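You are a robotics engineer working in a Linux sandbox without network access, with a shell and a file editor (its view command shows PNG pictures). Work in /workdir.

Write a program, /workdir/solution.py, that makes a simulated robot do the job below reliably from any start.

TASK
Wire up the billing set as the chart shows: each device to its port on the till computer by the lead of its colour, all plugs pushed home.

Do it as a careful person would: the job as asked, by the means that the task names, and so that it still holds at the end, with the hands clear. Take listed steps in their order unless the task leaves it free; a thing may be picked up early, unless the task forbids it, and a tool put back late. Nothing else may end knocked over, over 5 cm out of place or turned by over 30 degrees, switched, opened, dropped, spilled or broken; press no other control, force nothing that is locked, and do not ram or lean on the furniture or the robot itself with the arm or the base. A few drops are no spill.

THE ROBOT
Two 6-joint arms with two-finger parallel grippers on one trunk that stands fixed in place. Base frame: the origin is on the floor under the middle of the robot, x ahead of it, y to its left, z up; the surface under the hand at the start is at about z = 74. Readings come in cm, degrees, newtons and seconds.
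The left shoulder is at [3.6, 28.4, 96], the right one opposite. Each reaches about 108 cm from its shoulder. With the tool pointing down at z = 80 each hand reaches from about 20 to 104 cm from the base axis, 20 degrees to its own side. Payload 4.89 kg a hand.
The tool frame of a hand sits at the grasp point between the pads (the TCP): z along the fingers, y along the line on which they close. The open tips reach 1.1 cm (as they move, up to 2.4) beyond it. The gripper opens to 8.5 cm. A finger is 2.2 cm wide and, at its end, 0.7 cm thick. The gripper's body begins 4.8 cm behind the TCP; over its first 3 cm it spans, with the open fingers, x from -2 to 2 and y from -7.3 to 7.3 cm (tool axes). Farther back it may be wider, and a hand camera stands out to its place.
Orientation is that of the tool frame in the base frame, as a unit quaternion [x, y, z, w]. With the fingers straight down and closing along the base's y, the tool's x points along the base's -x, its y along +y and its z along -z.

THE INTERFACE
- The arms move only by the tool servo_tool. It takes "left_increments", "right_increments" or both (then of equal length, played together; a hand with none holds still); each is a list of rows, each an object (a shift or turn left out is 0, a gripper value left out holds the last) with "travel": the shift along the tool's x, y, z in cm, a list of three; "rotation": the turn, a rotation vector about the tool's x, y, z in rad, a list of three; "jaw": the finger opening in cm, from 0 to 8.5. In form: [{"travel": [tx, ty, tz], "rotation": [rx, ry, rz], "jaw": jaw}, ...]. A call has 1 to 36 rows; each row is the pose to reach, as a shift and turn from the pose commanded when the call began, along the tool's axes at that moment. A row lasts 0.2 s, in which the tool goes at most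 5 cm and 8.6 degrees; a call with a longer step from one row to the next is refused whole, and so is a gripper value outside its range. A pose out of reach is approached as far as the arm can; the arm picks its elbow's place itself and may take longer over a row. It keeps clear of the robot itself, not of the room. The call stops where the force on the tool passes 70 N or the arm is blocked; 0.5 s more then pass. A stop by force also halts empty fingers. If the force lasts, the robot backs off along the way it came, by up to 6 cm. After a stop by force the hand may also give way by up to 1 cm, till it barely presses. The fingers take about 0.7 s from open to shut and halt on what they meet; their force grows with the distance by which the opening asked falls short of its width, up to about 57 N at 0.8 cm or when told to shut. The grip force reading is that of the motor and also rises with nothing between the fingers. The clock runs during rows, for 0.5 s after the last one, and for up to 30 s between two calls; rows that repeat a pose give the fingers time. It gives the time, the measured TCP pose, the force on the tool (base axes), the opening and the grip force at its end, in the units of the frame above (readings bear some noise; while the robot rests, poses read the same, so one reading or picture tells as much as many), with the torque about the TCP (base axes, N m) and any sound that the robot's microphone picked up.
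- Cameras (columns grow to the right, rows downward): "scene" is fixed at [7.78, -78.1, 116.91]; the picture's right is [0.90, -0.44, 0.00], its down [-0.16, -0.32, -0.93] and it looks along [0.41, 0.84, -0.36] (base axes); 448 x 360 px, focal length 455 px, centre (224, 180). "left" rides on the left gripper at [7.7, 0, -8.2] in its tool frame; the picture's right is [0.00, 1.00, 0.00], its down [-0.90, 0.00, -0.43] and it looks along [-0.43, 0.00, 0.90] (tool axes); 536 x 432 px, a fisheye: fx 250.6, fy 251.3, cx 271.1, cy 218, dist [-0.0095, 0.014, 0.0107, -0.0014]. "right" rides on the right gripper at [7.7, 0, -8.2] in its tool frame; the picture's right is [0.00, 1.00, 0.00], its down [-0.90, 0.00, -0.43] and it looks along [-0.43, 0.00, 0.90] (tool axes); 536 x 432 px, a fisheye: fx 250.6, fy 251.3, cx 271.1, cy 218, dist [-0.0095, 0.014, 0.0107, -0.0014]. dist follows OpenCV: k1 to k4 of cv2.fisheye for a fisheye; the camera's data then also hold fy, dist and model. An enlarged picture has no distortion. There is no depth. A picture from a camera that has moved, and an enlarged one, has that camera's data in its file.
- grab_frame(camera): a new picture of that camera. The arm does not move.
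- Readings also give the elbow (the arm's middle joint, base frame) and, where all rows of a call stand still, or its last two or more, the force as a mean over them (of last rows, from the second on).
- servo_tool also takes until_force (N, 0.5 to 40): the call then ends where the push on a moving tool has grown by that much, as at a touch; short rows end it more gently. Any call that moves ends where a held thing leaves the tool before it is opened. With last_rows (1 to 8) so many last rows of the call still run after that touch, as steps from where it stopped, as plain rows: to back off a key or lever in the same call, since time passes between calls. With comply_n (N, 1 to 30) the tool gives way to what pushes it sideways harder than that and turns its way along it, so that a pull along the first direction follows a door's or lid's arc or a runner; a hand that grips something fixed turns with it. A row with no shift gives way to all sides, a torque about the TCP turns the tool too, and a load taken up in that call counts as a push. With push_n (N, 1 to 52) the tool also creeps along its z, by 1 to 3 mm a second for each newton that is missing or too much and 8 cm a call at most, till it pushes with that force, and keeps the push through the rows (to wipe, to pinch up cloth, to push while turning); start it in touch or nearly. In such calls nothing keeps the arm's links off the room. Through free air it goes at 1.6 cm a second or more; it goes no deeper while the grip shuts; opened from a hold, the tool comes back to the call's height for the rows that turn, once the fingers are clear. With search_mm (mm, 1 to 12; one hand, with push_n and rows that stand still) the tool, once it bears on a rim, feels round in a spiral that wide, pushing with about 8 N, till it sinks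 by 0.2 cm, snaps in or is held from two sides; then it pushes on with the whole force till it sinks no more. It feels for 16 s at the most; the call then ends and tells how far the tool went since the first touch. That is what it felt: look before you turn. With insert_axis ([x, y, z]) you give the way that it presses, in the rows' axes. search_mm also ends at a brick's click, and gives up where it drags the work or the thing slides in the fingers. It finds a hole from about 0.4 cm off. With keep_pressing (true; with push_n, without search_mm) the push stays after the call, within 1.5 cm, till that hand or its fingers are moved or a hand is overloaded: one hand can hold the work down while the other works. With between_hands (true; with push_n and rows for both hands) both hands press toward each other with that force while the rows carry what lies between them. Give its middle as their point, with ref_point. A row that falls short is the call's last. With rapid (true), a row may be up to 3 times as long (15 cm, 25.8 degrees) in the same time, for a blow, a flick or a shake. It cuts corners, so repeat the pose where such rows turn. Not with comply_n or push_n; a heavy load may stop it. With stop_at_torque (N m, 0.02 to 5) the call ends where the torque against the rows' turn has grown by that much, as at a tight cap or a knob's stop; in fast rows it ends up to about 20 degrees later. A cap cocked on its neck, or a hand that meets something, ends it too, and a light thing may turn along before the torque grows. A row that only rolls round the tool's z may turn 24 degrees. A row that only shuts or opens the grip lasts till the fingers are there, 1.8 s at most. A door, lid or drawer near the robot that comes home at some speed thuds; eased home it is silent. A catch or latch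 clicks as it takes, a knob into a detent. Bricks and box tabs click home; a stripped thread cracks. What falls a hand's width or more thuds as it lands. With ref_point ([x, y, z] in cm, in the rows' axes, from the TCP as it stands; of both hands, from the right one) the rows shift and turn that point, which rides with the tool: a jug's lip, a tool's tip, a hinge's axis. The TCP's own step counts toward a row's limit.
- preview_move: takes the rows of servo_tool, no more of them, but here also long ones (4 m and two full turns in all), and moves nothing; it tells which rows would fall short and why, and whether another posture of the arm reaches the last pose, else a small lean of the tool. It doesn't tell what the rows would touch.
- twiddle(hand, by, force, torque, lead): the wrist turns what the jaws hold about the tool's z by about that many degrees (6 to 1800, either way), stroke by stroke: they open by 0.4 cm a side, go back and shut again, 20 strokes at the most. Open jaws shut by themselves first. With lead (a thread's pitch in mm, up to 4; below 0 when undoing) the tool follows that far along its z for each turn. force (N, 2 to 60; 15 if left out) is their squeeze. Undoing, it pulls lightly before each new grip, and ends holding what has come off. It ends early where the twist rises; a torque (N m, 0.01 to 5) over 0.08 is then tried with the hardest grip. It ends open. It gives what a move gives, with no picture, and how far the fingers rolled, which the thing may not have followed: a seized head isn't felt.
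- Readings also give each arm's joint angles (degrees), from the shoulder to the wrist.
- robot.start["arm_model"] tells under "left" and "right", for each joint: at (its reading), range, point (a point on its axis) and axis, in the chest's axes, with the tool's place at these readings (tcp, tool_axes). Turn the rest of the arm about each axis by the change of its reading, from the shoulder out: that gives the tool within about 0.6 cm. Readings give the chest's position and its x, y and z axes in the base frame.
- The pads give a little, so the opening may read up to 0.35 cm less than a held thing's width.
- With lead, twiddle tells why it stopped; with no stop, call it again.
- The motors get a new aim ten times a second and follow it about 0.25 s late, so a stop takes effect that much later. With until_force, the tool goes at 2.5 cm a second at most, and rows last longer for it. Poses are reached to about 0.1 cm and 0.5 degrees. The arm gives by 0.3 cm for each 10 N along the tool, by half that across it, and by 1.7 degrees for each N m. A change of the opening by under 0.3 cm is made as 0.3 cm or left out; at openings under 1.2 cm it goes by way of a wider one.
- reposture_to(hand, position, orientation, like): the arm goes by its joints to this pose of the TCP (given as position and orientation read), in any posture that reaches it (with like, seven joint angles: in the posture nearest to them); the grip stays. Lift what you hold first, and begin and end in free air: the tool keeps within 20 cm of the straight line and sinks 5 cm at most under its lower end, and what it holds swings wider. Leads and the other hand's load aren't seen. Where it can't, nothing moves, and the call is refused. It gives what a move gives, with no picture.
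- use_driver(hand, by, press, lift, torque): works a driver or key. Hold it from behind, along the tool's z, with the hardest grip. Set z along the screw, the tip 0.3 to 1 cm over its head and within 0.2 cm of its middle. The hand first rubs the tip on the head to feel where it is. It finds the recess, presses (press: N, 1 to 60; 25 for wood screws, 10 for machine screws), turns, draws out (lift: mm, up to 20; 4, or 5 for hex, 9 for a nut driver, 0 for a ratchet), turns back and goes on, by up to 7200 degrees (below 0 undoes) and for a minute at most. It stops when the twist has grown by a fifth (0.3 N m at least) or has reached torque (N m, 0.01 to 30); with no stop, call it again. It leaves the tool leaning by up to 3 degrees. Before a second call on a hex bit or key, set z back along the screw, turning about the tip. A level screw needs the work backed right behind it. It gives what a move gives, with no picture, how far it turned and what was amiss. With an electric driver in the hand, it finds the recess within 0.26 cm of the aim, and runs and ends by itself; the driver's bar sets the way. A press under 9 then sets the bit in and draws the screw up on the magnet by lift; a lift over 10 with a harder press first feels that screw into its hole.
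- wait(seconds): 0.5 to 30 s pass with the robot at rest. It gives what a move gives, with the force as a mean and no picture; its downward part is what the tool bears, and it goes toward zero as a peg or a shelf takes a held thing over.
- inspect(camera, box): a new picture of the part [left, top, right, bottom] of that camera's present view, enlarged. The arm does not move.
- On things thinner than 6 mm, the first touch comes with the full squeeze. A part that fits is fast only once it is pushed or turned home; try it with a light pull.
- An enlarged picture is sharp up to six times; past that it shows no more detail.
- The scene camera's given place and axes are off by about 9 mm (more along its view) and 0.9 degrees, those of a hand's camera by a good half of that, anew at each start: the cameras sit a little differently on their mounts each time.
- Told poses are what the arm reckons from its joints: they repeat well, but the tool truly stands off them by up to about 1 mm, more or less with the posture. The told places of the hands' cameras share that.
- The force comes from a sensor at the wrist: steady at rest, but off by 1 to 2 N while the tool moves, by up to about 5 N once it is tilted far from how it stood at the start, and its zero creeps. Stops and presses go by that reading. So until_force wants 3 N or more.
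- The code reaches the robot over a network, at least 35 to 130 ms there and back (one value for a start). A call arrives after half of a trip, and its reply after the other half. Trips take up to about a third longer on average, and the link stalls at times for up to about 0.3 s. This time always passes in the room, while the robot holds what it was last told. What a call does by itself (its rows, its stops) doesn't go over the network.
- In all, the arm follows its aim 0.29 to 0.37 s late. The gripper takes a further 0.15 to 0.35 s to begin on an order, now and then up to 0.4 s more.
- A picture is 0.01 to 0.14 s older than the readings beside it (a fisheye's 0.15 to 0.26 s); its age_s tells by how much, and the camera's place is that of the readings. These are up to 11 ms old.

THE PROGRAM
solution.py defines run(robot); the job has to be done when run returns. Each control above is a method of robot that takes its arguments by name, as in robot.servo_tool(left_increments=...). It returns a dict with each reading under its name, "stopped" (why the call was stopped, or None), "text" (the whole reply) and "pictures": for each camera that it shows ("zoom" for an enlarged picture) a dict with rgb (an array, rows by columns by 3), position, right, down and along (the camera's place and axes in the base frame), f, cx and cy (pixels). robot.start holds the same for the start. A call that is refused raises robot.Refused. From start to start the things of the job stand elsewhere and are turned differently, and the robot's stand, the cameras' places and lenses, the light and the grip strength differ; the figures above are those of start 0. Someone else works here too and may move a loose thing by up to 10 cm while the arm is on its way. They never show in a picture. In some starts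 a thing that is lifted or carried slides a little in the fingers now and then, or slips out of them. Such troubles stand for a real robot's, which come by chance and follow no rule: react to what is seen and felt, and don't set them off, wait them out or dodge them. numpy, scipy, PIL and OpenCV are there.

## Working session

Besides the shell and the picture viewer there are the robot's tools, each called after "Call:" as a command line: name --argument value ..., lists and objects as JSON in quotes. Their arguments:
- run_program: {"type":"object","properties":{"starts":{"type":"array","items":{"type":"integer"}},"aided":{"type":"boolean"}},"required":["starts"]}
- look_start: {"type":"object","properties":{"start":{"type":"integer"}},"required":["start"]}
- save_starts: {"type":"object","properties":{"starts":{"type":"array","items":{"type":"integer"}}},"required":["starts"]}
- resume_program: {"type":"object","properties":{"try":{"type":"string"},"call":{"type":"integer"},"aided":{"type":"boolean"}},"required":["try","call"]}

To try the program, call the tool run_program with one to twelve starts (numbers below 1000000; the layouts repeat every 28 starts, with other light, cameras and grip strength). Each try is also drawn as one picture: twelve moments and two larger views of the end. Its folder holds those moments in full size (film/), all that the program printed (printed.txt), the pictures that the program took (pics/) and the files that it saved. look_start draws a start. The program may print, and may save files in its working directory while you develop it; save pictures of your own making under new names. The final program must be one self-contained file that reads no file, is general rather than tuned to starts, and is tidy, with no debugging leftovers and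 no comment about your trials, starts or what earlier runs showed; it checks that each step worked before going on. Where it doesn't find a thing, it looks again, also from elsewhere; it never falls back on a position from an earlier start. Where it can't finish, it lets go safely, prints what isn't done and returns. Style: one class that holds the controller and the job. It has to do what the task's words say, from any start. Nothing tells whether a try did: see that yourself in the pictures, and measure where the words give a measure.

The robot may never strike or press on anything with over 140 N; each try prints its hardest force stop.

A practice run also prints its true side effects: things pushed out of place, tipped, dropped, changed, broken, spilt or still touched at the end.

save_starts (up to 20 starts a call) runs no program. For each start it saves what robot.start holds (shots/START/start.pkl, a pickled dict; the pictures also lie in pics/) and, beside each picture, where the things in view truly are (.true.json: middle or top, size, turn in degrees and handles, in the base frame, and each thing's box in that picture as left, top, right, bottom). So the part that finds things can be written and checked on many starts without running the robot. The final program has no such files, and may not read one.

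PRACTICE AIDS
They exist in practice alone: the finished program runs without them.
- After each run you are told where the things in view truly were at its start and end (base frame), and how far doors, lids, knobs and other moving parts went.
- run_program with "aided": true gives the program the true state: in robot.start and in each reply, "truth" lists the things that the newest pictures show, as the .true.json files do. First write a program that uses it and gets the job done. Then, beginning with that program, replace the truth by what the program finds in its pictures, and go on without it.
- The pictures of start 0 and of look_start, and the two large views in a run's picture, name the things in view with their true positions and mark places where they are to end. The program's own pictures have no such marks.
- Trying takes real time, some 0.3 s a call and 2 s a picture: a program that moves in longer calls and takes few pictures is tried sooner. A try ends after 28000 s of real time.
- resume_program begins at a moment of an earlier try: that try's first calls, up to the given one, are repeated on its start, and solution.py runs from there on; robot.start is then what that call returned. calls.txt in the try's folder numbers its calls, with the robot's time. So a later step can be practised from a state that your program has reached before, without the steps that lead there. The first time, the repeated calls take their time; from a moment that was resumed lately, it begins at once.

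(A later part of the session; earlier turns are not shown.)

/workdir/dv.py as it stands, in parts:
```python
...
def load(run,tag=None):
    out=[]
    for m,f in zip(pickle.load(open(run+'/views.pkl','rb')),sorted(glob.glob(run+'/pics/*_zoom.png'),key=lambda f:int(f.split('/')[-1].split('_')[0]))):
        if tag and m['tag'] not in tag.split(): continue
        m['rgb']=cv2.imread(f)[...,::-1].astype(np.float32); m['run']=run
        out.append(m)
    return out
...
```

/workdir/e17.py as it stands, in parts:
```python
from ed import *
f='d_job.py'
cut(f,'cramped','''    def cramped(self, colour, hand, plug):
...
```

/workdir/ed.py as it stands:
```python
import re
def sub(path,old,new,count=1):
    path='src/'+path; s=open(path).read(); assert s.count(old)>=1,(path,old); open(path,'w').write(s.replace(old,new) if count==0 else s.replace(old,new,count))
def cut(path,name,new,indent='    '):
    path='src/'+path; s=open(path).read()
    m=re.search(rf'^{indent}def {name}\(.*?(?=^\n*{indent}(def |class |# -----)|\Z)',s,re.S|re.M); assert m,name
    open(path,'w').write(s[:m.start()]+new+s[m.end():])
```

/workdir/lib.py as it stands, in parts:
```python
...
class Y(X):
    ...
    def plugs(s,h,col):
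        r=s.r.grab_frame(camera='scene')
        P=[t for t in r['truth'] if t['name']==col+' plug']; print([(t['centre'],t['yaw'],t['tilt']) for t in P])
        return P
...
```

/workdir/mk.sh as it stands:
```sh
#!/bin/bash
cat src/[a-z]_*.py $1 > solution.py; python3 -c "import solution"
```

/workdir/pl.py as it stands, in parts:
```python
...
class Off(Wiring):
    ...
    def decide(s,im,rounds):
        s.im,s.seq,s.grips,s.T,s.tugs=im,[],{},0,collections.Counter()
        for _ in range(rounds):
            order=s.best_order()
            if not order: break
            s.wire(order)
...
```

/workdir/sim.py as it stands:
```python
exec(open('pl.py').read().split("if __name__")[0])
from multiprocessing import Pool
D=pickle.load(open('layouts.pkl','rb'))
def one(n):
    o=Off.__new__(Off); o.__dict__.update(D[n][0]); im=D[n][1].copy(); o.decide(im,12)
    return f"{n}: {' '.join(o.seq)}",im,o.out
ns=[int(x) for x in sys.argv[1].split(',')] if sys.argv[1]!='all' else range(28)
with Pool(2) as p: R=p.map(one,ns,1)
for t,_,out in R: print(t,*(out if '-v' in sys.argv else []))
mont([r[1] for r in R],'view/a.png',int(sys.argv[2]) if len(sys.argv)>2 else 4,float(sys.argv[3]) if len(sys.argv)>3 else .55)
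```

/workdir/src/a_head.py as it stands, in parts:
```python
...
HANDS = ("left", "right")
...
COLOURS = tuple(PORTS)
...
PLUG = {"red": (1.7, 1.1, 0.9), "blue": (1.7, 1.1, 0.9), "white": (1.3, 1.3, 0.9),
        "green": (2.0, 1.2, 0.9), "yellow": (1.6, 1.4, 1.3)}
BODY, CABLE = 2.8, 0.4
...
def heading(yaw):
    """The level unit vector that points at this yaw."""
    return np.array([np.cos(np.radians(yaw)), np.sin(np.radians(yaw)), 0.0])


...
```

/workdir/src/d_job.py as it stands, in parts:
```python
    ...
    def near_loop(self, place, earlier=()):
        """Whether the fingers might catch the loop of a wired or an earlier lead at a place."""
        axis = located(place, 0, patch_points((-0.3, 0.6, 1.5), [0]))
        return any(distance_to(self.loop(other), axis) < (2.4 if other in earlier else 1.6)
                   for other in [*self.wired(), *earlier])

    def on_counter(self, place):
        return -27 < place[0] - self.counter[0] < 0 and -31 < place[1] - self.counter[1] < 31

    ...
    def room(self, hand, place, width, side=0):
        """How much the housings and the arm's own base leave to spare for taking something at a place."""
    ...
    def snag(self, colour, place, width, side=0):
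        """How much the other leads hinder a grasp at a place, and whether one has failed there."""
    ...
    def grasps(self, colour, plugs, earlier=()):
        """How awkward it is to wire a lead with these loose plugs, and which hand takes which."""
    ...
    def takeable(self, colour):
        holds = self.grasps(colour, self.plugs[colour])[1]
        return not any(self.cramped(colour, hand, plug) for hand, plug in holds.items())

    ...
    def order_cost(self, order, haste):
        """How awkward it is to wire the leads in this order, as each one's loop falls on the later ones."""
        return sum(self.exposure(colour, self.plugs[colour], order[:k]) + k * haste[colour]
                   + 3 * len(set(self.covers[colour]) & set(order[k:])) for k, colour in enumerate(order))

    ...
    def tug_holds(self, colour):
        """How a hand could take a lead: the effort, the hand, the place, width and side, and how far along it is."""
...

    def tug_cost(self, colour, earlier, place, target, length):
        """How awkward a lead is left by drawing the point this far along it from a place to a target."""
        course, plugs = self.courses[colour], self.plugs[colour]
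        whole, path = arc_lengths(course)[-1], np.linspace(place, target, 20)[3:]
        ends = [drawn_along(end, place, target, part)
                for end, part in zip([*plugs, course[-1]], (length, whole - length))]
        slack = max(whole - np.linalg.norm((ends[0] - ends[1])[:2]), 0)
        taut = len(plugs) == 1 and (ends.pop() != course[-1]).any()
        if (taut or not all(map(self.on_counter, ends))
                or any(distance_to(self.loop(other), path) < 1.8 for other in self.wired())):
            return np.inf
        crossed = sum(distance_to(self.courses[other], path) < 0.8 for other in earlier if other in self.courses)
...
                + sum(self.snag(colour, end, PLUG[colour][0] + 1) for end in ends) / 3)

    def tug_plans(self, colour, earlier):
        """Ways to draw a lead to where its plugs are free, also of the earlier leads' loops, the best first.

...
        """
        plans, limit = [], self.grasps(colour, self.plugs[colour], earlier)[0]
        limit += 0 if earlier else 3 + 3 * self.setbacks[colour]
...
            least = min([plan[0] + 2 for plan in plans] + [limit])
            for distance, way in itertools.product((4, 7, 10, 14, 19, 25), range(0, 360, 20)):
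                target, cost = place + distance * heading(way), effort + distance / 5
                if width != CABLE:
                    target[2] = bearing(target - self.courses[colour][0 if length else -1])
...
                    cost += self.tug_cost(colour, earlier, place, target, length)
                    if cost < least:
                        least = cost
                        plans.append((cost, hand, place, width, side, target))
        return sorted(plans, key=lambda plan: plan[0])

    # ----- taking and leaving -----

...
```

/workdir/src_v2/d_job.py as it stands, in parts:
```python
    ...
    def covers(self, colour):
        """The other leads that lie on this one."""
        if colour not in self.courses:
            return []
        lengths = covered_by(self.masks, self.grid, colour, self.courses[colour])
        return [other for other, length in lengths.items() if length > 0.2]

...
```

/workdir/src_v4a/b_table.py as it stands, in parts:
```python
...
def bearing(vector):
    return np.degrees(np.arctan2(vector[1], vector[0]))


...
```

View /workdir/view/a.png

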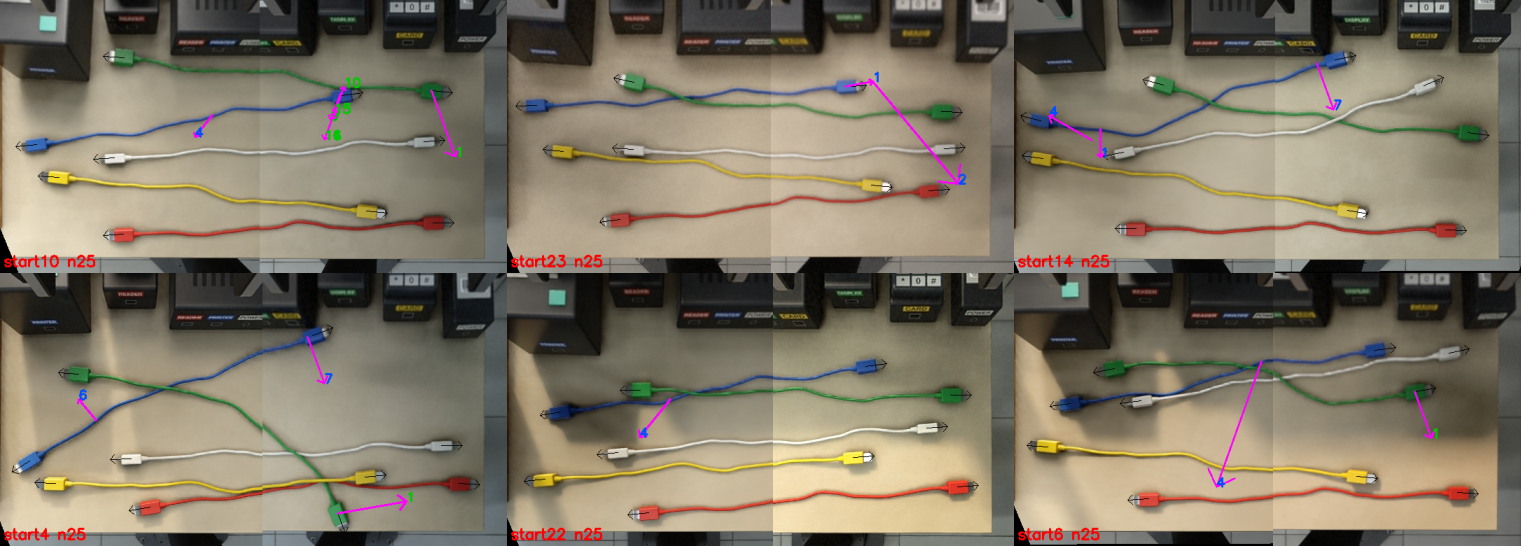

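```bash
cd /workdir && cat > dbg.py <<'EOF'
exec(open('pl.py').read().split("if __name__")[0])
D=pickle.load(open('layouts.pkl','rb'))
for a in sys.argv[1:]:
    n,c,k=a.split(':'); n=int(n); c=[k for k in COLOURS if k[0]==c][0]
    o=Off.__new__(Off); o.__dict__.update(D[n][0]); o.decide(D[n][1].copy(),int(k)); o.setbacks[c]+=5
    C=o.counter; rel=lambda p:np.round([C[0]-p[0],p[1]-C[1],p[2]],1)
    print(n,c,o.seq,[(rel(p).tolist(),[round(o.room(h,p,PLUG[c][0],s),1) for s in (0,1,-1)],[round(o.snag(c,p,PLUG[c][0],s),1) for s in (0,1,-1)],o.near_loop(p)) for h,p in zip(HANDS,o.plugs[c])],o.grasps(c,o.plugs[c])[0])
    for cost,hand,place,width,roll,target in o.tug_plans(c,())[:2]: print(' ',round(cost,1),hand,rel(place),width,roll,rel(target))
EOF
python3 dbg.py 10:g:1 10:g:5 23:b:0 14:b:0 14:b:2 4:b:3 2>&1 | sed 's/np.float64//g; s/np.//g' | cut -c1-330
```

```text
10 green ['Tg10'] [([1.4, 12.4, 73.1], [(-1.7), (1.0), -5.0], [(0.0), (0.0), (0.0)], False), ([14.5, -30.7, -106.6], [(6.6), (5.2), (3.7)], [(0.0), (12.0), (0.0)], False)] 6.0
  4.2 left [ 1.4 12.4 73.1] 2.0 1 [ 8.  14.8 81.9]
  9.8 right [  14.5  -30.7 -106.6] 2.0 0 [  7.5 -30.7 -98. ]
10 green ['(nog)', '(noy)', 'B', '(nog)', 'W2', '(nog)', 'Y5', 'Tg~10', 'Tg~10'] [([1.5, 11.8, 79.6], [(-1.9), (2.0), -5.0], [(0.0), (0.0), (0.0)], False), ([14.3, -30.2, -122.1], [(7.1), (5.1), (4.1)], [(0.0), (0.0), (0.0)], False)] 6.0
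  9.9 right [  4.5 -14.7 -37.9] 0.4 0 [  8.3 -13.3 -37.9]
  10.4 right [  6.5 -15.1  36.5] 0.4 0 [ 10.5 -15.1  36.5]
23 blue [] [([7.2, 30.2, 91.0], [(-1.0), (-1.1), -5.0], [(0.0), (0.0), (0.0)], False), ([4.5, -13.9, -87.0], [(0.7), -5.0, (4.5)], [(0.0), (0.0), (0.0)], False)] 14.239986592568133
  7.3 left [ 6.8 19.  80.5] 0.4 0 [16.8 19.  80.5]
  7.9 left [ 7.2 16.6 90. ] 0.4 0 [16.6 13.2 90. ]
14 blue [] [([9.3, 30.6, 77.0], [(-0.1), (-2.2), -5.0], [(0.0), (0.0), (0.0)], False), ([0.6, -11.5, -79.0], [(-2.3), -5.0, (1.1)], [(0.0), (0.0), (0.0)], False)] 22.357026921210494
  10.2 left [  8.8  10.4 -63.4] 0.4 0 [ 22.8  10.4 -63.4]
  10.3 right [  0.6 -11.5 -79. ] 1.7 -1 [  4.1 -17.5 -83.8]
14 blue ['Tb~15', '(nob)', 'G'] [([9.9, 29.3, 57.4], [(1.4), (-2.5), -5.0], [(0.0), (0.0), (0.0)], False), ([0.6, -11.5, -79.0], [(-2.3), -5.0, (-0.9)], [(0.0), (0.0), (0.0)], False)] 16.48791203219013
  12.0 left [  5.4   4.6 -56.6] 0.4 0 [ 16.1  13.6 -56.6]
  12.0 left [  6.8   6.6 -56.7] 0.4 0 [ 17.5  15.6 -56.7]
4 blue ['Tg/7', '(nob)', 'G^', '(nob)', 'W'] [([18.9, 30.1, 122.0], [(1.2), (-0.6), (-3.2)], [(0.0), (0.0), (0.0)], False), ([1.1, -10.3, -69.0], [(-2.9), -5.0, (-0.4)], [(0.0), (0.0), (0.0)], False)] 16.482341919478646
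  18.0 left [ 13.2  20.6 -53.1] 0.4 0 [ 10.1  23.2 -53.1]
  18.1 left [ 11.6  18.6 -59.7] 0.4 0 [  8.5  21.2 -59.7]
```

```bash
cd /workdir && python3 - <<'EOF'
import glob,re
for r in sorted(glob.glob('runs/01[678]_*'),key=lambda r:(int(r.split('start')[-1]),r)):
    done=set(); seq=[]
    for l in open(r+'/log.txt'):
        w=l.split()
        if len(w)<3: continue
        if w[2]=='lift':
            cov=re.findall(r'[a-z]+',' '.join(w[4:]).split(')')[0]); cov=[c for c in cov if c in('red','blue','white','green','yellow')]
            seq.append(w[3][0].upper()+''.join(('v' if c in done else '^')+c[0] for c in cov)+(w[-1][:3] if w[-1][0] in '123456789' else '')); done.add(w[3])
        elif w[2]=='tug': seq.append('T'+w[3][0]+('~' if ' 0.40 ' in l else ''))
        elif w[2] in('LAY','NOT','NO','LOST','CHECK','PUSH'): seq.append(w[2].lower())
        elif w[2]=='grasp' and '()' not in l: seq.append('miss')
        elif w[2]=='END': seq.append('='+w[3])
    print(r[5:].replace('_start',':'),' '.join(seq)[:170])
EOF
```

```text
016:0 miss G miss Bvg miss Wvbvg miss Y miss R =10
016:1 Tg~ miss miss G miss Bvg miss R miss Wvrvg push lay miss miss W lay miss Wvr lay Ty miss miss Y lay miss miss miss miss miss miss =8
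018:1 G Bvg Wvbvg Ty R Y =10
016:2 Tg~ miss Tb~ miss Tb~ miss miss B miss B miss R Tg~ miss miss Y miss miss miss miss miss miss miss miss =6
018:2 W Tb~ miss Tb~ no Y^b Tb~ G^bvy1.0 Tb~ Bvg R =10
016:3 miss G miss miss Bvg miss Wvb miss Y Tr miss miss R =10
016:4 miss Y Tg~ miss Tg~ miss miss G no miss G Tb~ miss Tb no Tb miss miss B miss Wvy miss R =10
016:5 Tg miss miss G Tb~ miss miss miss miss miss Y^wvg miss miss miss miss miss miss Tr miss miss R push miss =6
018:5 Tg G Tb Bvg Wvbvg Yvg lay check Ty~ not Ty~ not not Tr~ Ty~ not Tr~ Tr~ Tr~ Tr~ miss Tr~ miss not not Tr R lay R lay R lay R lay R lay Ty~ miss not R lay R lay not =7
016:6 Tg miss miss G miss Bvg miss Wvbvg miss Y miss R =10
016:7 miss G miss Wvg miss miss Ty miss miss Y miss Bvgvy miss R =10
016:8 Ty miss miss Y miss Bvy Tg~ miss miss Gvy miss W lay miss W push push lay miss W lay miss W lay miss W lay miss W lay miss R miss W lay miss miss W lay miss W lay =9
018:8 B^y Tg~ Gvb2.6 Y Wvy R check =10
016:9 miss G Tb miss miss Bvg miss R miss Wvrvbvg miss Yvr =10
016:10 Tg~ miss miss W Tg~ miss miss G miss Bvwvg miss Y Tr~ miss miss R =10
016:11 miss Y miss W^b^gvy lay miss W^b^gvy miss G^bvw Tb~ miss miss Bvwvg miss R =10
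017:12 B Tg Gvb Y Wvbvy Tr R =10
017:13 Tw~ B Wvb^g Gvw push lay Gvw1.0 push check check check Y R =10
017:14 G Wvg Tb~ Bvg2.6 push check check check Y R check check check Tw~ Tw~ Tw~ Wvbvgvy1.0 lay Wvbvgvy1.0 lay Wvbvgvy1.0 lay Wvbvgvy1.0 lay Wvbvgvy1.0 lay Wvbvgvy1.0 lay Wvbvgv
018:14 G Tb~ Bvg2.6 Wvbvg1.8 Y R =10
017:15 W push check check check W Tb G^bvw1.8 push check check check Yvg Bvwvgvy R =10
018:15 W Tb Bvw Gvbvw2.6 Y R =10
017:16 Tg G Bvg Y Wvbvgvy1.8 push check check check Wvb1.0 push check check check Tr check check check R check check check check check check check check check check check check 
018:16 Tg G push Bvg Y Wvbvgvy1.8 Tr R =10
017:17 G^w Tb~ Bvg Wvg R Ty Y =10
017:18 G Tb Bvg Y Wvbvgvy1.8 R =10
017:19 G Tb~ miss Tb~ miss Tb lost Tb Y Bvgvy Wvbvgvy1.8 Tr~ Tr~ R =10
017:20 G Bvg Wvbvg Y push check check check Tr R =10
017:21 G Bvg Y Wvy R =10
017:22 G miss Tb~ W^bvg Tb Bvg Y R =10
017:23 G push check check check push Wvg check check check Yvg check check check Tb check check check Tg~ G Tb~ Tb Tb Tb Tb~ Tb~ Tb~ Tb~ Tb Tb Tb Bvgvy push check check check pu
018:23 G Wvg Yvg Tb Tb Bvwvgvy lost push check B R Tb~ no Tb~ miss Tb~ miss Tb~ miss Tb~ not Tb~ Tb~ not Tb~ miss Tb~ Tb~ Tb~ not =9
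018:24 B Tg~ Gvb2.6 R Wvr push check Tw~ W Ty Y =10
018:25 Tg G Tb Bvg Y Wvgvy R =10
018:26 G Bvg Y Wvbvgvy1.8 R =10
018:27 Tg G Bvg Wvbvg1.8 R Y =10
```

```bash
cd /workdir && cat > e18.py <<'EOF'
from ed import *
f='d_job.py'
cut(f,'tug_plans','''    def tug_plans(self, colour, earlier):
        """Ways to draw a lead to where its plugs are freer, also of the earlier leads' loops, the best first.

        Each is its cost, the hand, the place, width and side of what that takes, and the place to draw it to.
        """
        plans, present = [], self.grasps(colour, self.plugs[colour], earlier)[0]
        wanted = present - 1 + 2 * int(self.setbacks[colour])
        limit = present if earlier and self.takeable(colour) else 40
        for effort, hand, place, width, side, length in sorted(self.tug_holds(colour), key=lambda hold: hold[0]):
            least = min([plan[0] + 2 for plan in plans] + [limit])
            for distance, way in itertools.product((4, 7, 10, 14, 19, 25), range(0, 360, 20)):
                target, cost = place + distance * heading(way), effort + distance / 5
                if width != CABLE:
                    target[2] = bearing(target - self.courses[colour][0 if length else -1])
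                if cost < least and self.on_counter(target) and self.room(hand, target, width, side) > 0.3:
                    result, trouble = self.tug_result(colour, earlier, place, target, length)
                    if result < wanted and cost + result + trouble < least:
                        least = cost + result + trouble
                        plans.append((least, hand, place, width, side, target))
        return sorted(plans, key=lambda plan: plan[0])
''')
sub(f,"def tug_cost(","def tug_result(")
sub(f,'''        """How awkward a lead is left by drawing the point this far along it from a place to a target."""''','''        """How awkward a lead is left, and how much disorder is made, by drawing it from a place to a target.

        The place lies this far along the lead.
        """''')
sub(f,"            return np.inf\n","            return np.inf, np.inf\n")
sub(f,"return (self.grasps(colour, ends, earlier)[0] + 3 * crossed + slack * len(plugs) ** 2 / 10","return (self.grasps(colour, ends, earlier)[0], 2 * crossed + slack * len(plugs) ** 2 / 10")
sub(f,"+ 3 * len(set(self.covers[colour]) & set(order[k:]))","+ 2.5 * len(set(self.covers[colour]) & set(order[k:]))")
EOF
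python3 e18.py; sed -i 's/o.decide(im,12)/o.decide(im,16)/' sim.py; time OMP_NUM_THREADS=1 python3 sim.py all
```

```text
0: Tb2 G Ty3 B W3 Y R
1: G Tw2 B W Ty4 Tr4 Y R
2: Tb/7 Tg13 W Tg8 B2 G4 Y R
3: B^ G3 W3 Y Tr4 R
4: Tg/7 Tb~13 G^ W B4 Y1 R
5: Tg4 Tb~8 W Ty8 B2 G4 Y4 Tr~12 R
6: Tg3 (nob) G Tb~15 W1 B3 Y R
7: B G3 W3 Ty4 R Y
8: Tg/6 Ty~15 (noy) Tw2 (noy) B^ G3 Y4 W R
9: Tb6 Tb3 G1 Tw3 B W Y R
10: Tg10 Tg/17 (noy) B W2 G51 Tr3 R Y5
11: Tb~10 Tw6 Ty9 Tb~11 (noy) B^ G3^ W Y4 R
12: Tg/7 Ty3 B G3 Y W4 Tr4 R
13: Tw~6 (nog) W^^ Ty2 Ty3 B2 Tg6 G4 Y R
14: Tb~15 Tb/14 G B W3 Y R
15: Tb8 Tb/6 Ty4 B G3 W4 Y R
16: Tg~5 G Tw4 B W Y Tr2 R
17: Tb/7 G1^ Tw7 (now) B R1 W4 Ty3 Y
18: Tb/4 G1 B W3 Y R
19: Tb/6 Ty/3 B G3 W4 Y Tr3 R
20: W B2 G4 Tr8 Y R
21: W B2 Ty3 G4 Y R
22: (nob) (noy) G1 Tb~10 W B4 Y R
23: Tb~26 Tb11 G Tw4 W1 Ty~7 Y1 B R
24: Tg/7 Tw3 W Tb~9 G2 Tr3 B4 R2 Ty3 Y
25: Tg4 G Tb2 B Y W4 R
26: Ty2 B1 G3 W3 Y R
27: Tg3 Tw4 Tr2 Ty4 B G3 W R Y
real	2m16.902s
user	4m18.148s
sys	0m0.656s
```

```bash
cd /workdir && ./mk.sh && cp -r src src_v4
```

```text
(no output)
```

Call:
run_program --starts '[51,33,30,32,34,36,38,39,42,43,45,50]' --aided true

```text
start 51: the program ran to its end; ended at 808 s after 587 calls; force stops 0; side effects: none; picture: runs/021_start51/film.png
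truly, at the start (base frame, cm): blue lead middle [45.5, 8.2, 74.3]; blue plug middle [44.2, 30.3, 74.5], turned 3.0 degrees; blue plug middle [46.9, -13.9, 74.5], turned -177.0 degrees; red lead middle [29.8, -3.6, 74.3]; red plug middle [27.8, 18.4, 74.5], turned 5.0 degrees; red plug middle [31.9, -25.6, 74.5], turned -175.0 degrees; green lead middle [44.1, -5.4, 74.3]; green plug middle [47.4, 16.4, 74.6], turned -15.0 degrees; green plug middle [43.3, -27.5, 74.6], turned 180.0 degrees; yellow lead middle [35.2, 4.4, 74.3]; yellow plug middle [37.6, 26.6, 74.7], turned -6.0 degrees; yellow plug middle [32.8, -17.7, 74.7], turned 174.0 degrees; white lead middle [37.4, -5.7, 74.3]; white plug middle [37.8, 16.4, 74.6], turned -3.0 degrees; white plug middle [37.9, -27.9, 74.6], turned -178.0 degrees; power supply middle [56.2, -32.0, 76.4], turned -91.0 degrees
truly, at the end (base frame, cm): blue lead middle [30.8, 3.4, 73.6]; blue plug middle [18.9, 5.4, 61.2], turned -2.0 degrees; blue plug middle [50.1, 4.3, 76.2], turned -88.0 degrees; red lead middle [30.3, -5.1, 74.3]; red plug middle [26.0, 16.6, 74.5], turned 14.0 degrees; red plug middle [34.3, -26.8, 74.5], turned -169.0 degrees; green lead middle [42.6, -5.6, 74.9]; green plug middle [50.1, -3.6, 76.2], turned -91.0 degrees; green plug middle [53.1, -14.9, 76.1], turned -90.0 degrees; yellow lead middle [42.0, -8.8, 75.3]; yellow plug middle [50.3, -7.6, 76.2], turned -91.0 degrees; yellow plug middle [50.9, -21.8, 76.2], turned -98.0 degrees; white lead middle [44.8, -8.1, 75.3]; white plug middle [50.1, 0.4, 76.1], turned -91.0 degrees; white plug middle [51.4, -26.6, 76.2], turned -153.0 degrees; slotted upright middle [53.5, 40.8, 86.2], turned -90.0 degrees
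Not done: the red lead is not home in the reader.
Not done: the red lead is not home in the till.
Not done: the blue lead is not home in the printer.

start 33: the program ran to its end; ended at 868 s after 559 calls; force stops 0; side effects: none; picture: runs/021_start33/film.png
truly, at the start (base frame, cm): blue lead middle [46.9, -6.8, 74.3]; blue plug middle [45.4, 15.2, 74.5], turned 4.0 degrees; blue plug middle [48.3, -28.9, 74.5], turned -176.0 degrees; red lead middle [27.5, -16.9, 74.3]; red plug middle [28.7, 5.2, 74.5], turned -3.0 degrees; red plug middle [26.5, -38.9, 74.5], turned 177.0 degrees; green lead middle [44.4, -18.9, 74.3]; green plug middle [44.0, 3.2, 74.6], turned 2.0 degrees; green plug middle [44.3, -41.0, 74.6], turned 179.0 degrees; yellow lead middle [34.5, -8.9, 74.3]; yellow plug middle [32.2, 13.2, 74.7], turned -1.0 degrees; yellow plug middle [38.0, -30.9, 74.7], turned -174.0 degrees; white lead middle [36.1, -5.9, 74.4]; white plug middle [38.2, 16.1, 74.6], turned -5.0 degrees; white plug middle [33.8, -27.9, 74.6], turned -179.0 degrees; bar code reader middle [59.1, 5.8, 80.7], turned -90.0 degrees
truly, at the end (base frame, cm): blue lead middle [41.9, 2.5, 74.9]; blue plug middle [48.0, 18.2, 76.2], turned -86.0 degrees; blue plug middle [50.1, -5.7, 76.2], turned -87.0 degrees; red lead middle [40.4, 4.0, 75.0]; red plug middle [53.1, 5.8, 76.2], turned -91.0 degrees; red plug middle [50.1, -1.6, 76.2], turned -90.0 degrees; green lead middle [43.9, -14.1, 76.1]; green plug middle [49.9, -13.5, 76.3], turned -95.0 degrees; green plug middle [53.1, -25.0, 76.2], turned -87.0 degrees; yellow lead middle [39.3, -26.2, 75.0]; yellow plug middle [50.3, -17.6, 76.2], turned -90.0 degrees; yellow plug middle [51.2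, -33.3, 76.2], turned -91.0 degrees; white lead middle [42.4, -23.5, 74.9]; white plug middle [50.1, -9.6, 76.1], turned -92.0 degrees; white plug middle [49.7, -40.9, 76.2], turned -97.0 degrees; slotted upright middle [53.5, 30.8, 86.2], turned -90.0 degrees

start 30: the program ran to its end; ended at 660 s after 442 calls; force stops 0; side effects: none; picture: runs/021_start30/film.png
truly, at the start (base frame, cm): blue lead middle [50.8, 13.8, 74.3]; blue plug middle [48.1, 35.7, 74.5], turned 7.0 degrees; blue plug middle [53.5, -8.1, 74.5], turned -173.0 degrees; red lead middle [31.9, -0.9, 74.3]; red plug middle [30.8, 21.2, 74.5], turned 3.0 degrees; red plug middle [33.2, -22.9, 74.5], turned -177.0 degrees; green lead middle [50.8, 3.7, 74.3]; green plug middle [47.9, 25.6, 74.6], turned 8.0 degrees; green plug middle [54.0, -18.2, 74.6], turned -171.0 degrees; yellow lead middle [36.4, 11.6, 74.3]; yellow plug middle [37.0, 33.9, 74.7], turned -2.0 degrees; yellow plug middle [35.8, -10.7, 74.7], turned 178.0 degrees; white lead middle [42.5, -2.6, 74.3]; white plug middle [38.6, 19.2, 74.6], turned 10.0 degrees; white plug middle [46.4, -24.3, 74.6], turned -170.0 degrees; slotted upright middle [58.5, 45.8, 86.2], turned -90.0 degrees
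truly, at the end (base frame, cm): blue lead middle [47.5, 17.4, 74.9]; blue plug middle [54.7, 33.3, 76.2], turned -90.0 degrees; blue plug middle [55.1, 9.6, 76.2], turned -90.0 degrees; red lead middle [45.3, 19.0, 74.9]; red plug middle [58.1, 20.8, 76.1], turned -91.0 degrees; red plug middle [55.1, 13.6, 76.2], turned -90.0 degrees; green lead middle [46.5, -1.2, 75.0]; green plug middle [55.1, 1.5, 76.2], turned -88.0 degrees; green plug middle [58.1, -9.9, 76.2], turned -91.0 degrees; yellow lead middle [44.3, -11.3, 75.0]; yellow plug middle [55.2, -2.4, 76.2], turned -90.0 degrees; yellow plug middle [56.3, -18.4, 76.2], turned -90.0 degrees; white lead middle [48.7, -8.6, 74.8]; white plug middle [55.1, 5.6, 76.2], turned -91.0 degrees; white plug middle [55.6, -26.3, 76.2], turned -93.0 degrees; back panel middle [46.7, 50.3, 79.4], turned -90.0 degrees

start 32: the program ran to its end; ended at 1050 s after 756 calls; force stops 0; side effects: none; picture: runs/021_start32/film.png
truly, at the start (base frame, cm): blue lead middle [47.6, 15.5, 74.4]; blue plug middle [37.6, 35.1, 74.5], turned -148.0 degrees; blue plug middle [55.2, -5.2, 74.5], turned 19.0 degrees; red lead middle [33.2, -3.9, 74.3]; red plug middle [31.0, 18.1, 74.5], turned 10.0 degrees; red plug middle [34.2, -26.0, 74.5], turned -179.0 degrees; green lead middle [43.6, 7.5, 74.5]; green plug middle [49.8, 28.2, 74.6], turned -5.0 degrees; green plug middle [29.9, -8.7, 74.6], turned 113.0 degrees; yellow lead middle [34.1, 9.4, 74.4]; yellow plug middle [34.4, 31.6, 74.7], turned -1.0 degrees; yellow plug middle [35.2, -12.9, 74.8], turned -175.0 degrees; white lead middle [38.8, -1.4, 74.3]; white plug middle [37.9, 20.8, 74.6], turned 2.0 degrees; white plug middle [39.7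, -23.4, 74.6], turned -178.0 degrees; slotted upright middle [58.5, 45.8, 86.2], turned -90.0 degrees
truly, at the end (base frame, cm): blue lead middle [48.5, 17.2, 75.0]; blue plug middle [54.3, 33.2, 76.2], turned 90.0 degrees; blue plug middle [55.1, 9.1, 76.3], turned 91.0 degrees; red lead middle [45.4, 15.8, 74.9]; red plug middle [58.1, 20.8, 76.2], turned -90.0 degrees; red plug middle [55.1, 13.1, 76.2], turned -88.0 degrees; green lead middle [40.3, -2.6, 75.5]; green plug middle [55.1, 1.1, 76.2], turned -88.0 degrees; green plug middle [24.3, -6.0, 69.8], turned 129.0 degrees; yellow lead middle [44.4, -10.9, 75.0]; yellow plug middle [55.3, -2.9, 76.2], turned -90.0 degrees; yellow plug middle [56.3, -18.4, 76.2], turned -91.0 degrees; white lead middle [47.3, -9.5, 75.0]; white plug middle [55.0, 5.1, 76.1], turned -91.0 degrees; white plug middle [55.5, -26.1, 76.2], turned -91.0 degrees; back panel middle [46.7, 50.3, 79.4], turned -90.0 degrees
Not done: the green lead is not home in the display.

start 34: the program ran to its end; ended at 622 s after 462 calls; force stops 0; side effects: none; picture: runs/021_start34/film.png
truly, at the start (base frame, cm): blue lead middle [44.5, 4.8, 74.3]; blue plug middle [40.6, 26.5, 74.5], turned 9.0 degrees; blue plug middle [48.1, -16.9, 74.5], turned -171.0 degrees; red lead middle [27.3, -6.8, 74.3]; red plug middle [27.0, 15.3, 74.5], turned 1.0 degrees; red plug middle [27.8, -28.9, 74.5], turned -179.0 degrees; green lead middle [44.0, -1.3, 74.4]; green plug middle [45.6, 20.3, 74.6], turned 11.0 degrees; green plug middle [42.1, -22.6, 74.6], turned -170.0 degrees; yellow lead middle [32.3, 7.5, 74.3]; yellow plug middle [34.5, 29.7, 74.7], turned -6.0 degrees; yellow plug middle [30.1,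 -14.7, 74.7], turned 174.0 degrees; white lead middle [44.6, -5.6, 74.3]; white plug middle [40.9, 16.3, 74.6], turned 9.0 degrees; white plug middle [47.7, -27.5, 74.6], turned -171.0 degrees; price display middle [59.2, -14.9, 83.0], turned -90.0 degrees
truly, at the end (base frame, cm): blue lead middle [39.5, 16.5, 74.9]; blue plug middle [49.4, 28.3, 76.2], turned -91.0 degrees; blue plug middle [50.1, 4.2, 76.2], turned -90.0 degrees; red lead middle [40.3, 13.6, 75.1]; red plug middle [53.1, 15.8, 76.2], turned -91.0 degrees; red plug middle [50.1, 8.2, 76.2], turned -90.0 degrees; green lead middle [40.3, -10.3, 74.8]; green plug middle [50.1, -3.8, 76.2], turned -90.0 degrees; green plug middle [53.1, -15.0, 76.2], turned -88.0 degrees; yellow lead middle [39.3, -16.5, 75.1]; yellow plug middle [50.3, -7.8, 76.2], turned -90.0 degrees; yellow plug middle [51.3, -23.5, 76.2], turned -90.0 degrees; white lead middle [42.3, -16.2, 75.2]; white plug middle [50.1, 0.2, 76.2], turned -89.0 degrees; white plug middle [50.4, -32.1, 76.2], turned -89.0 degrees; slotted upright middle [53.5, 40.8, 86.2], turned -90.0 degrees

start 36: the program ran to its end; ended at 565 s after 404 calls; force stops 0; side effects: none; picture: runs/021_start36/film.png
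truly, at the start (base frame, cm): blue lead middle [47.9, -1.9, 74.3]; blue plug middle [45.7, 20.0, 74.5], turned 6.0 degrees; blue plug middle [51.3, -23.7, 74.6], turned -172.0 degrees; red lead middle [33.4, -10.8, 74.3]; red plug middle [30.6, 11.1, 74.5], turned 8.0 degrees; red plug middle [36.4, -32.7, 74.5], turned -172.0 degrees; green lead middle [50.1, -13.2, 74.3]; green plug middle [53.4, 8.6, 74.6], turned -8.0 degrees; green plug middle [47.9, -35.2, 74.6], turned 177.0 degrees; yellow lead middle [48.1, -2.7, 74.4]; yellow plug middle [52.7, 18.8, 74.7], turned -3.0 degrees; yellow plug middle [44.7, -24.4, 74.7], turned -177.0 degrees; white lead middle [39.4, -10.9, 74.3]; white plug middle [37.9, 11.2, 74.6], turned 4.0 degrees; white plug middle [40.7, -32.9, 74.6], turned -176.0 degrees; bar code reader middle [64.2, 10.8, 80.7], turned -90.0 degrees
truly, at the end (base frame, cm): blue lead middle [44.8, 10.6, 74.9]; blue plug middle [54.7, 23.3, 76.2], turned -90.0 degrees; blue plug middle [55.1, -0.8, 76.1], turned -90.0 degrees; red lead middle [45.3, 8.7, 75.2]; red plug middle [58.1, 10.8, 76.2], turned -91.0 degrees; red plug middle [55.1, 3.2, 76.2], turned -90.0 degrees; green lead middle [48.0, -9.6, 75.1]; green plug middle [55.1, -8.7, 76.2], turned -92.0 degrees; green plug middle [58.1, -19.9, 76.2], turned -91.0 degrees; yellow lead middle [44.5, -20.3, 74.8]; yellow plug middle [55.3, -12.7, 76.2], turned -91.0 degrees; yellow plug middle [56.3, -28.4, 76.2], turned -90.0 degrees; white lead middle [47.0, -20.7, 75.4]; white plug middle [55.0, -4.8, 76.2], turned -90.0 degrees; white plug middle [55.6, -36.3, 76.2], turned -90.0 degrees; back panel middle [46.7, 40.3, 79.4], turned -90.0 degrees

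start 38: the program ran to its end; ended at 528 s after 377 calls; force stops 0; side effects: none; picture: runs/021_start38/film.png
truly, at the start (base frame, cm): blue lead middle [42.1, 17.5, 74.3]; blue plug middle [38.6, 39.4, 74.5], turned 9.0 degrees; blue plug middle [45.6, -4.3, 74.5], turned -171.0 degrees; red lead middle [26.5, 4.8, 74.3]; red plug middle [25.7, 26.9, 74.5], turned 2.0 degrees; red plug middle [27.5, -17.2, 74.5], turned -178.0 degrees; green lead middle [48.5, 5.0, 74.3]; green plug middle [51.0, 27.0, 74.6], turned -6.0 degrees; green plug middle [46.3, -17.0, 74.6], turned 174.0 degrees; yellow lead middle [31.5, 14.1, 74.3]; yellow plug middle [33.9, 36.3, 74.7], turned -6.0 degrees; yellow plug middle [29.2, -8.0, 74.7], turned 174.0 degrees; white lead middle [37.9, 6.2, 74.3]; white plug middle [36.6, 28.3, 74.6], turned 3.0 degrees; white plug middle [39.0, -15.9, 74.6], turned -177.0 degrees; slotted upright middle [53.5, 50.8, 86.2], turned -90.0 degrees
truly, at the end (base frame, cm): blue lead middle [42.0, 22.0, 74.9]; blue plug middle [46.7, 38.4, 76.2], turned -93.0 degrees; blue plug middle [50.1, 14.2, 76.2], turned -90.0 degrees; red lead middle [40.3, 23.6, 75.1]; red plug middle [53.1, 25.8, 76.2], turned -91.0 degrees; red plug middle [50.1, 18.2, 76.2], turned -90.0 degrees; green lead middle [40.4, -1.0, 74.9]; green plug middle [50.0, 6.2, 76.2], turned -92.0 degrees; green plug middle [53.1, -4.9, 76.2], turned -89.0 degrees; yellow lead middle [39.3, -6.4, 75.1]; yellow plug middle [50.3, 2.2, 76.2], turned -90.0 degrees; yellow plug middle [51.3, -13.4, 76.2], turned -91.0 degrees; white lead middle [43.0, -4.3, 74.7]; white plug middle [50.0, 10.2, 76.2], turned -90.0 degrees; white plug middle [50.6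, -21.3, 76.2], turned -93.0 degrees; slotted upright middle [53.5, 50.8, 86.2], turned -90.0 degrees

start 39: the program ran to its end; ended at 550 s after 409 calls; force stops 0; side effects: none; picture: runs/021_start39/film.png
truly, at the start (base frame, cm): blue lead middle [51.6, 17.7, 74.3]; blue plug middle [54.2, 39.3, 74.5], turned -3.0 degrees; blue plug middle [42.4, -1.4, 74.6], turned 136.0 degrees; red lead middle [39.5, 6.5, 74.3]; red plug middle [38.0, 28.4, 74.5], turned 0.0 degrees; red plug middle [40.9, -15.4, 74.5], turned 179.0 degrees; green lead middle [52.6, 3.1, 74.4]; green plug middle [54.5, 24.9, 74.6], turned -12.0 degrees; green plug middle [52.6, -19.0, 74.6], turned 178.0 degrees; yellow lead middle [42.1, 14.2, 74.4]; yellow plug middle [45.0, 36.2, 74.7], turned -8.0 degrees; yellow plug middle [38.3, -7.7, 74.7], turned 174.0 degrees; white lead middle [51.2, 9.4, 74.3]; white plug middle [50.8, 31.5, 74.6], turned -1.0 degrees; white plug middle [47.2, -11.1, 74.7], turned 142.0 degrees; slotted upright middle [63.5, 50.8, 86.2], turned -90.0 degrees
truly, at the end (base frame, cm): blue lead middle [53.0, 22.3, 75.0]; blue plug middle [59.6, 38.7, 76.2], turned -92.0 degrees; blue plug middle [60.1, 14.3, 76.2], turned -89.0 degrees; red lead middle [50.3, 24.1, 75.0]; red plug middle [63.0, 26.4, 76.2], turned -91.0 degrees; red plug middle [60.1, 18.3, 76.2], turned -90.0 degrees; green lead middle [50.4, -1.0, 74.8]; green plug middle [60.1, 6.3, 76.2], turned -91.0 degrees; green plug middle [63.1, -4.9, 76.2], turned -90.0 degrees; yellow lead middle [48.1, -6.0, 75.1]; yellow plug middle [60.3, 2.3, 76.2], turned -90.0 degrees; yellow plug middle [58.9, -13.7, 76.2], turned -90.0 degrees; white lead middle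 [54.3, -3.7, 75.4]; white plug middle [60.1, 10.3, 76.2], turned -25.0 degrees; white plug middle [60.5, -21.8, 76.1], turned -19.0 degrees; price fence middle [38.0, 55.3, 76.1], turned -90.0 degrees

start 42: the program ran to its end; ended at 513 s after 380 calls; force stops 0; side effects: none; picture: runs/021_start42/film.png
truly, at the start (base frame, cm): blue lead middle [44.2, 9.6, 74.3]; blue plug middle [42.0, 30.8, 74.5], turned -12.0 degrees; blue plug middle [50.8, -11.3, 74.5], turned -165.0 degrees; red lead middle [26.5, -4.9, 74.3]; red plug middle [26.6, 17.2, 74.5], turned 0.0 degrees; red plug middle [26.6, -26.9, 74.5], turned 180.0 degrees; green lead middle [42.7, -8.2, 74.3]; green plug middle [47.1, 13.4, 74.6], turned -17.0 degrees; green plug middle [40.4, -30.2, 74.6], turned 174.0 degrees; yellow lead middle [33.0, 8.6, 74.3]; yellow plug middle [36.6, 30.6, 74.7], turned -9.0 degrees; yellow plug middle [29.4, -13.4, 74.7], turned 171.0 degrees; white lead middle [41.3, -2.8, 74.4]; white plug middle [37.5, 18.9, 74.6], turned 13.0 degrees; white plug middle [47.0, -24.0, 74.6], turned -159.0 degrees; bar code reader middle [57.6, 16.0, 80.7], turned -88.0 degrees
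truly, at the end (base frame, cm): blue lead middle [43.0, 12.0, 75.0]; blue plug middle [49.8, 28.3, 76.2], turned -88.0 degrees; blue plug middle [50.1, 4.3, 76.2], turned -89.0 degrees; red lead middle [40.3, 13.9, 74.9]; red plug middle [53.1, 15.9, 76.2], turned -90.0 degrees; red plug middle [50.1, 8.3, 76.1], turned -90.0 degrees; green lead middle [42.4, -8.5, 75.2]; green plug middle [50.0, -3.8, 76.2], turned -88.0 degrees; green plug middle [53.1, -15.0, 76.2], turned -88.0 degrees; yellow lead middle [39.4, -16.5, 75.0]; yellow plug middle [50.3, -7.7, 76.2], turned -90.0 degrees; yellow plug middle [51.3, -23.5, 76.2], turned -90.0 degrees; white lead middle [43.1, -13.7, 75.0]; white plug middle [50.0, 0.3, 76.2], turned -90.0 degrees; white plug middle [50.5, -31.3, 76.2], turned -93.0 degrees; slotted upright middle [53.5, 40.8, 86.2], turned -90.0 degrees

start 43: the program ran to its end; ended at 698 s after 507 calls; force stops 0; side effects: none; picture: runs/021_start43/film.png
truly, at the start (base frame, cm): blue lead middle [56.5, 3.1, 74.3]; blue plug middle [57.0, 25.2, 74.5], turned -1.0 degrees; blue plug middle [56.1, -19.0, 74.5], turned 179.0 degrees; red lead middle [35.4, -9.9, 74.3]; red plug middle [35.6, 12.2, 74.5], turned 0.0 degrees; red plug middle [35.4, -32.0, 74.5], turned 180.0 degrees; green lead middle [52.3, -8.0, 74.3]; green plug middle [54.4, 14.0, 74.6], turned -5.0 degrees; green plug middle [50.4, -30.0, 74.6], turned 175.0 degrees; yellow lead middle [45.4, -0.1, 74.3]; yellow plug middle [48.0, 21.8, 74.7], turned 1.0 degrees; yellow plug middle [42.5, -22.0, 74.7], turned 178.0 degrees; white lead middle [44.9, -12.6, 74.4]; white plug middle [45.4, 9.4, 74.7], turned 0.0 degrees; white plug middle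 [43.4, -34.7, 74.6], turned 178.0 degrees; power supply middle [66.2, -36.4, 76.4], turned -88.0 degrees
truly, at the end (base frame, cm): blue lead middle [53.8, 7.1, 74.9]; blue plug middle [59.9, 23.3, 76.2], turned -90.0 degrees; blue plug middle [60.1, -0.8, 76.2], turned -90.0 degrees; red lead middle [50.4, 9.0, 75.0]; red plug middle [63.0, 10.8, 76.2], turned -92.0 degrees; red plug middle [60.1, 3.2, 76.2], turned -90.0 degrees; green lead middle [54.0, -9.7, 75.9]; green plug middle [60.1, -8.8, 76.2], turned -90.0 degrees; green plug middle [63.1, -19.9, 76.2], turned -90.0 degrees; yellow lead middle [49.4, -21.5, 75.0]; yellow plug middle [60.3, -12.8, 76.2], turned -90.0 degrees; yellow plug middle [61.3, -28.4, 76.2], turned -89.0 degrees; white lead middle [53.0, -19.5, 74.9]; white plug middle [60.0, -4.7, 76.1], turned -92.0 degrees; white plug middle [60.5, -36.4, 76.2], turned -89.0 degrees; price fence middle [38.0, 40.3, 76.1], turned -90.0 degrees

start 45: the program ran to its end; ended at 754 s after 599 calls; force stops 0; side effects: none; picture: runs/021_start45/film.png
truly, at the start (base frame, cm): blue lead middle [52.6, 11.7, 74.3]; blue plug middle [52.5, 33.8, 74.5], turned 0.0 degrees; blue plug middle [52.7, -10.4, 74.5], turned -180.0 degrees; red lead middle [32.3, 7.8, 74.3]; red plug middle [34.4, 29.8, 74.6], turned -10.0 degrees; red plug middle [31.6, -14.3, 74.5], turned 177.0 degrees; green lead middle [46.6, 2.7, 74.3]; green plug middle [49.1, 24.6, 74.6], turned -7.0 degrees; green plug middle [44.2, -19.2, 74.6], turned 176.0 degrees; yellow lead middle [33.4, 15.9, 74.3]; yellow plug middle [32.6, 38.2, 74.7], turned 1.0 degrees; yellow plug middle [33.9, -6.4, 74.7], turned -179.0 degrees; white lead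 middle [43.9, 11.2, 74.4]; white plug middle [41.5, 33.2, 74.6], turned 6.0 degrees; white plug middle [46.3, -10.7, 74.7], turned -175.0 degrees; slotted upright middle [58.5, 50.8, 86.2], turned -90.0 degrees
truly, at the end (base frame, cm): blue lead middle [49.5, 21.7, 75.1]; blue plug middle [54.1, 38.2, 76.2], turned -90.0 degrees; blue plug middle [55.1, 14.3, 76.3], turned -89.0 degrees; red lead middle [45.4, 24.0, 75.0]; red plug middle [58.1, 25.8, 76.2], turned -91.0 degrees; red plug middle [55.1, 18.3, 76.2], turned -90.0 degrees; green lead middle [49.1, 5.6, 75.3]; green plug middle [55.0, 6.4, 76.3], turned -92.0 degrees; green plug middle [49.4, 15.0, 75.2], turned 170.0 degrees; yellow lead middle [44.4, -6.4, 75.0]; yellow plug middle [55.3, 2.3, 76.2], turned -90.0 degrees; yellow plug middle [56.3, -13.3, 76.2], turned -90.0 degrees; white lead middle [48.3, -3.9, 75.2]; white plug middle [55.1, 10.3, 76.2], turned -91.0 degrees; white plug middle [55.5, -21.3, 76.2], turned -92.0 degrees; back panel middle [46.7, 55.3, 79.4], turned -90.0 degrees
Not done: the green lead is not home in the display.

start 50: the program ran to its end; ended at 446 s after 333 calls; force stops 0; side effects: none; picture: runs/021_start50/film.png
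truly, at the start (base frame, cm): blue lead middle [52.7, 0.1, 74.3]; blue plug middle [49.4, 22.0, 74.5], turned 9.0 degrees; blue plug middle [56.0, -21.7, 74.5], turned -171.0 degrees; red lead middle [36.9, -12.7, 74.3]; red plug middle [35.0, 9.4, 74.5], turned 5.0 degrees; red plug middle [38.9, -34.7, 74.5], turned -175.0 degrees; green lead middle [52.1, -11.6, 74.3]; green plug middle [52.5, 10.5, 74.6], turned 0.0 degrees; green plug middle [51.9, -33.7, 74.6], turned 179.0 degrees; yellow lead middle [41.4, 2.0, 74.3]; yellow plug middle [39.7, 24.2, 74.7], turned 4.0 degrees; yellow plug middle [43.1, -20.2, 74.7], turned -176.0 degrees; white lead middle [45.4, -8.3, 74.3]; white plug middle [43.5, 13.7, 74.6], turned 5.0 degrees; white plug middle [47.2, -30.4, 74.6], turned -175.0 degrees; receipt printer middle [63.9, 21.4, 79.3], turned -92.0 degrees
truly, at the end (base frame, cm): blue lead middle [52.4, 7.8, 74.9]; blue plug middle [59.4, 23.3, 76.2], turned -93.0 degrees; blue plug middle [60.0, -0.9, 76.3], turned -86.0 degrees; red lead middle [50.4, 8.9, 75.0]; red plug middle [63.1, 10.8, 76.2], turned -91.0 degrees; red plug middle [60.1, 3.2, 76.2], turned -90.0 degrees; green lead middle [51.1, -12.3, 74.9]; green plug middle [60.1, -8.7, 76.2], turned -91.0 degrees; green plug middle [63.1, -19.9, 76.2], turned -90.0 degrees; yellow lead middle [49.4, -21.4, 75.1]; yellow plug middle [60.3, -12.8, 76.2], turned -90.0 degrees; yellow plug middle [61.3, -28.4, 76.2], turned -90.0 degrees; white lead middle [53.6, -18.7, 75.4]; white plug middle [60.1, -4.7, 76.2], turned -91.0 degrees; white plug middle [60.6, -36.3, 76.2], turned -91.0 degrees; price fence middle [38.0, 40.3, 76.1], turned -90.0 degrees
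```

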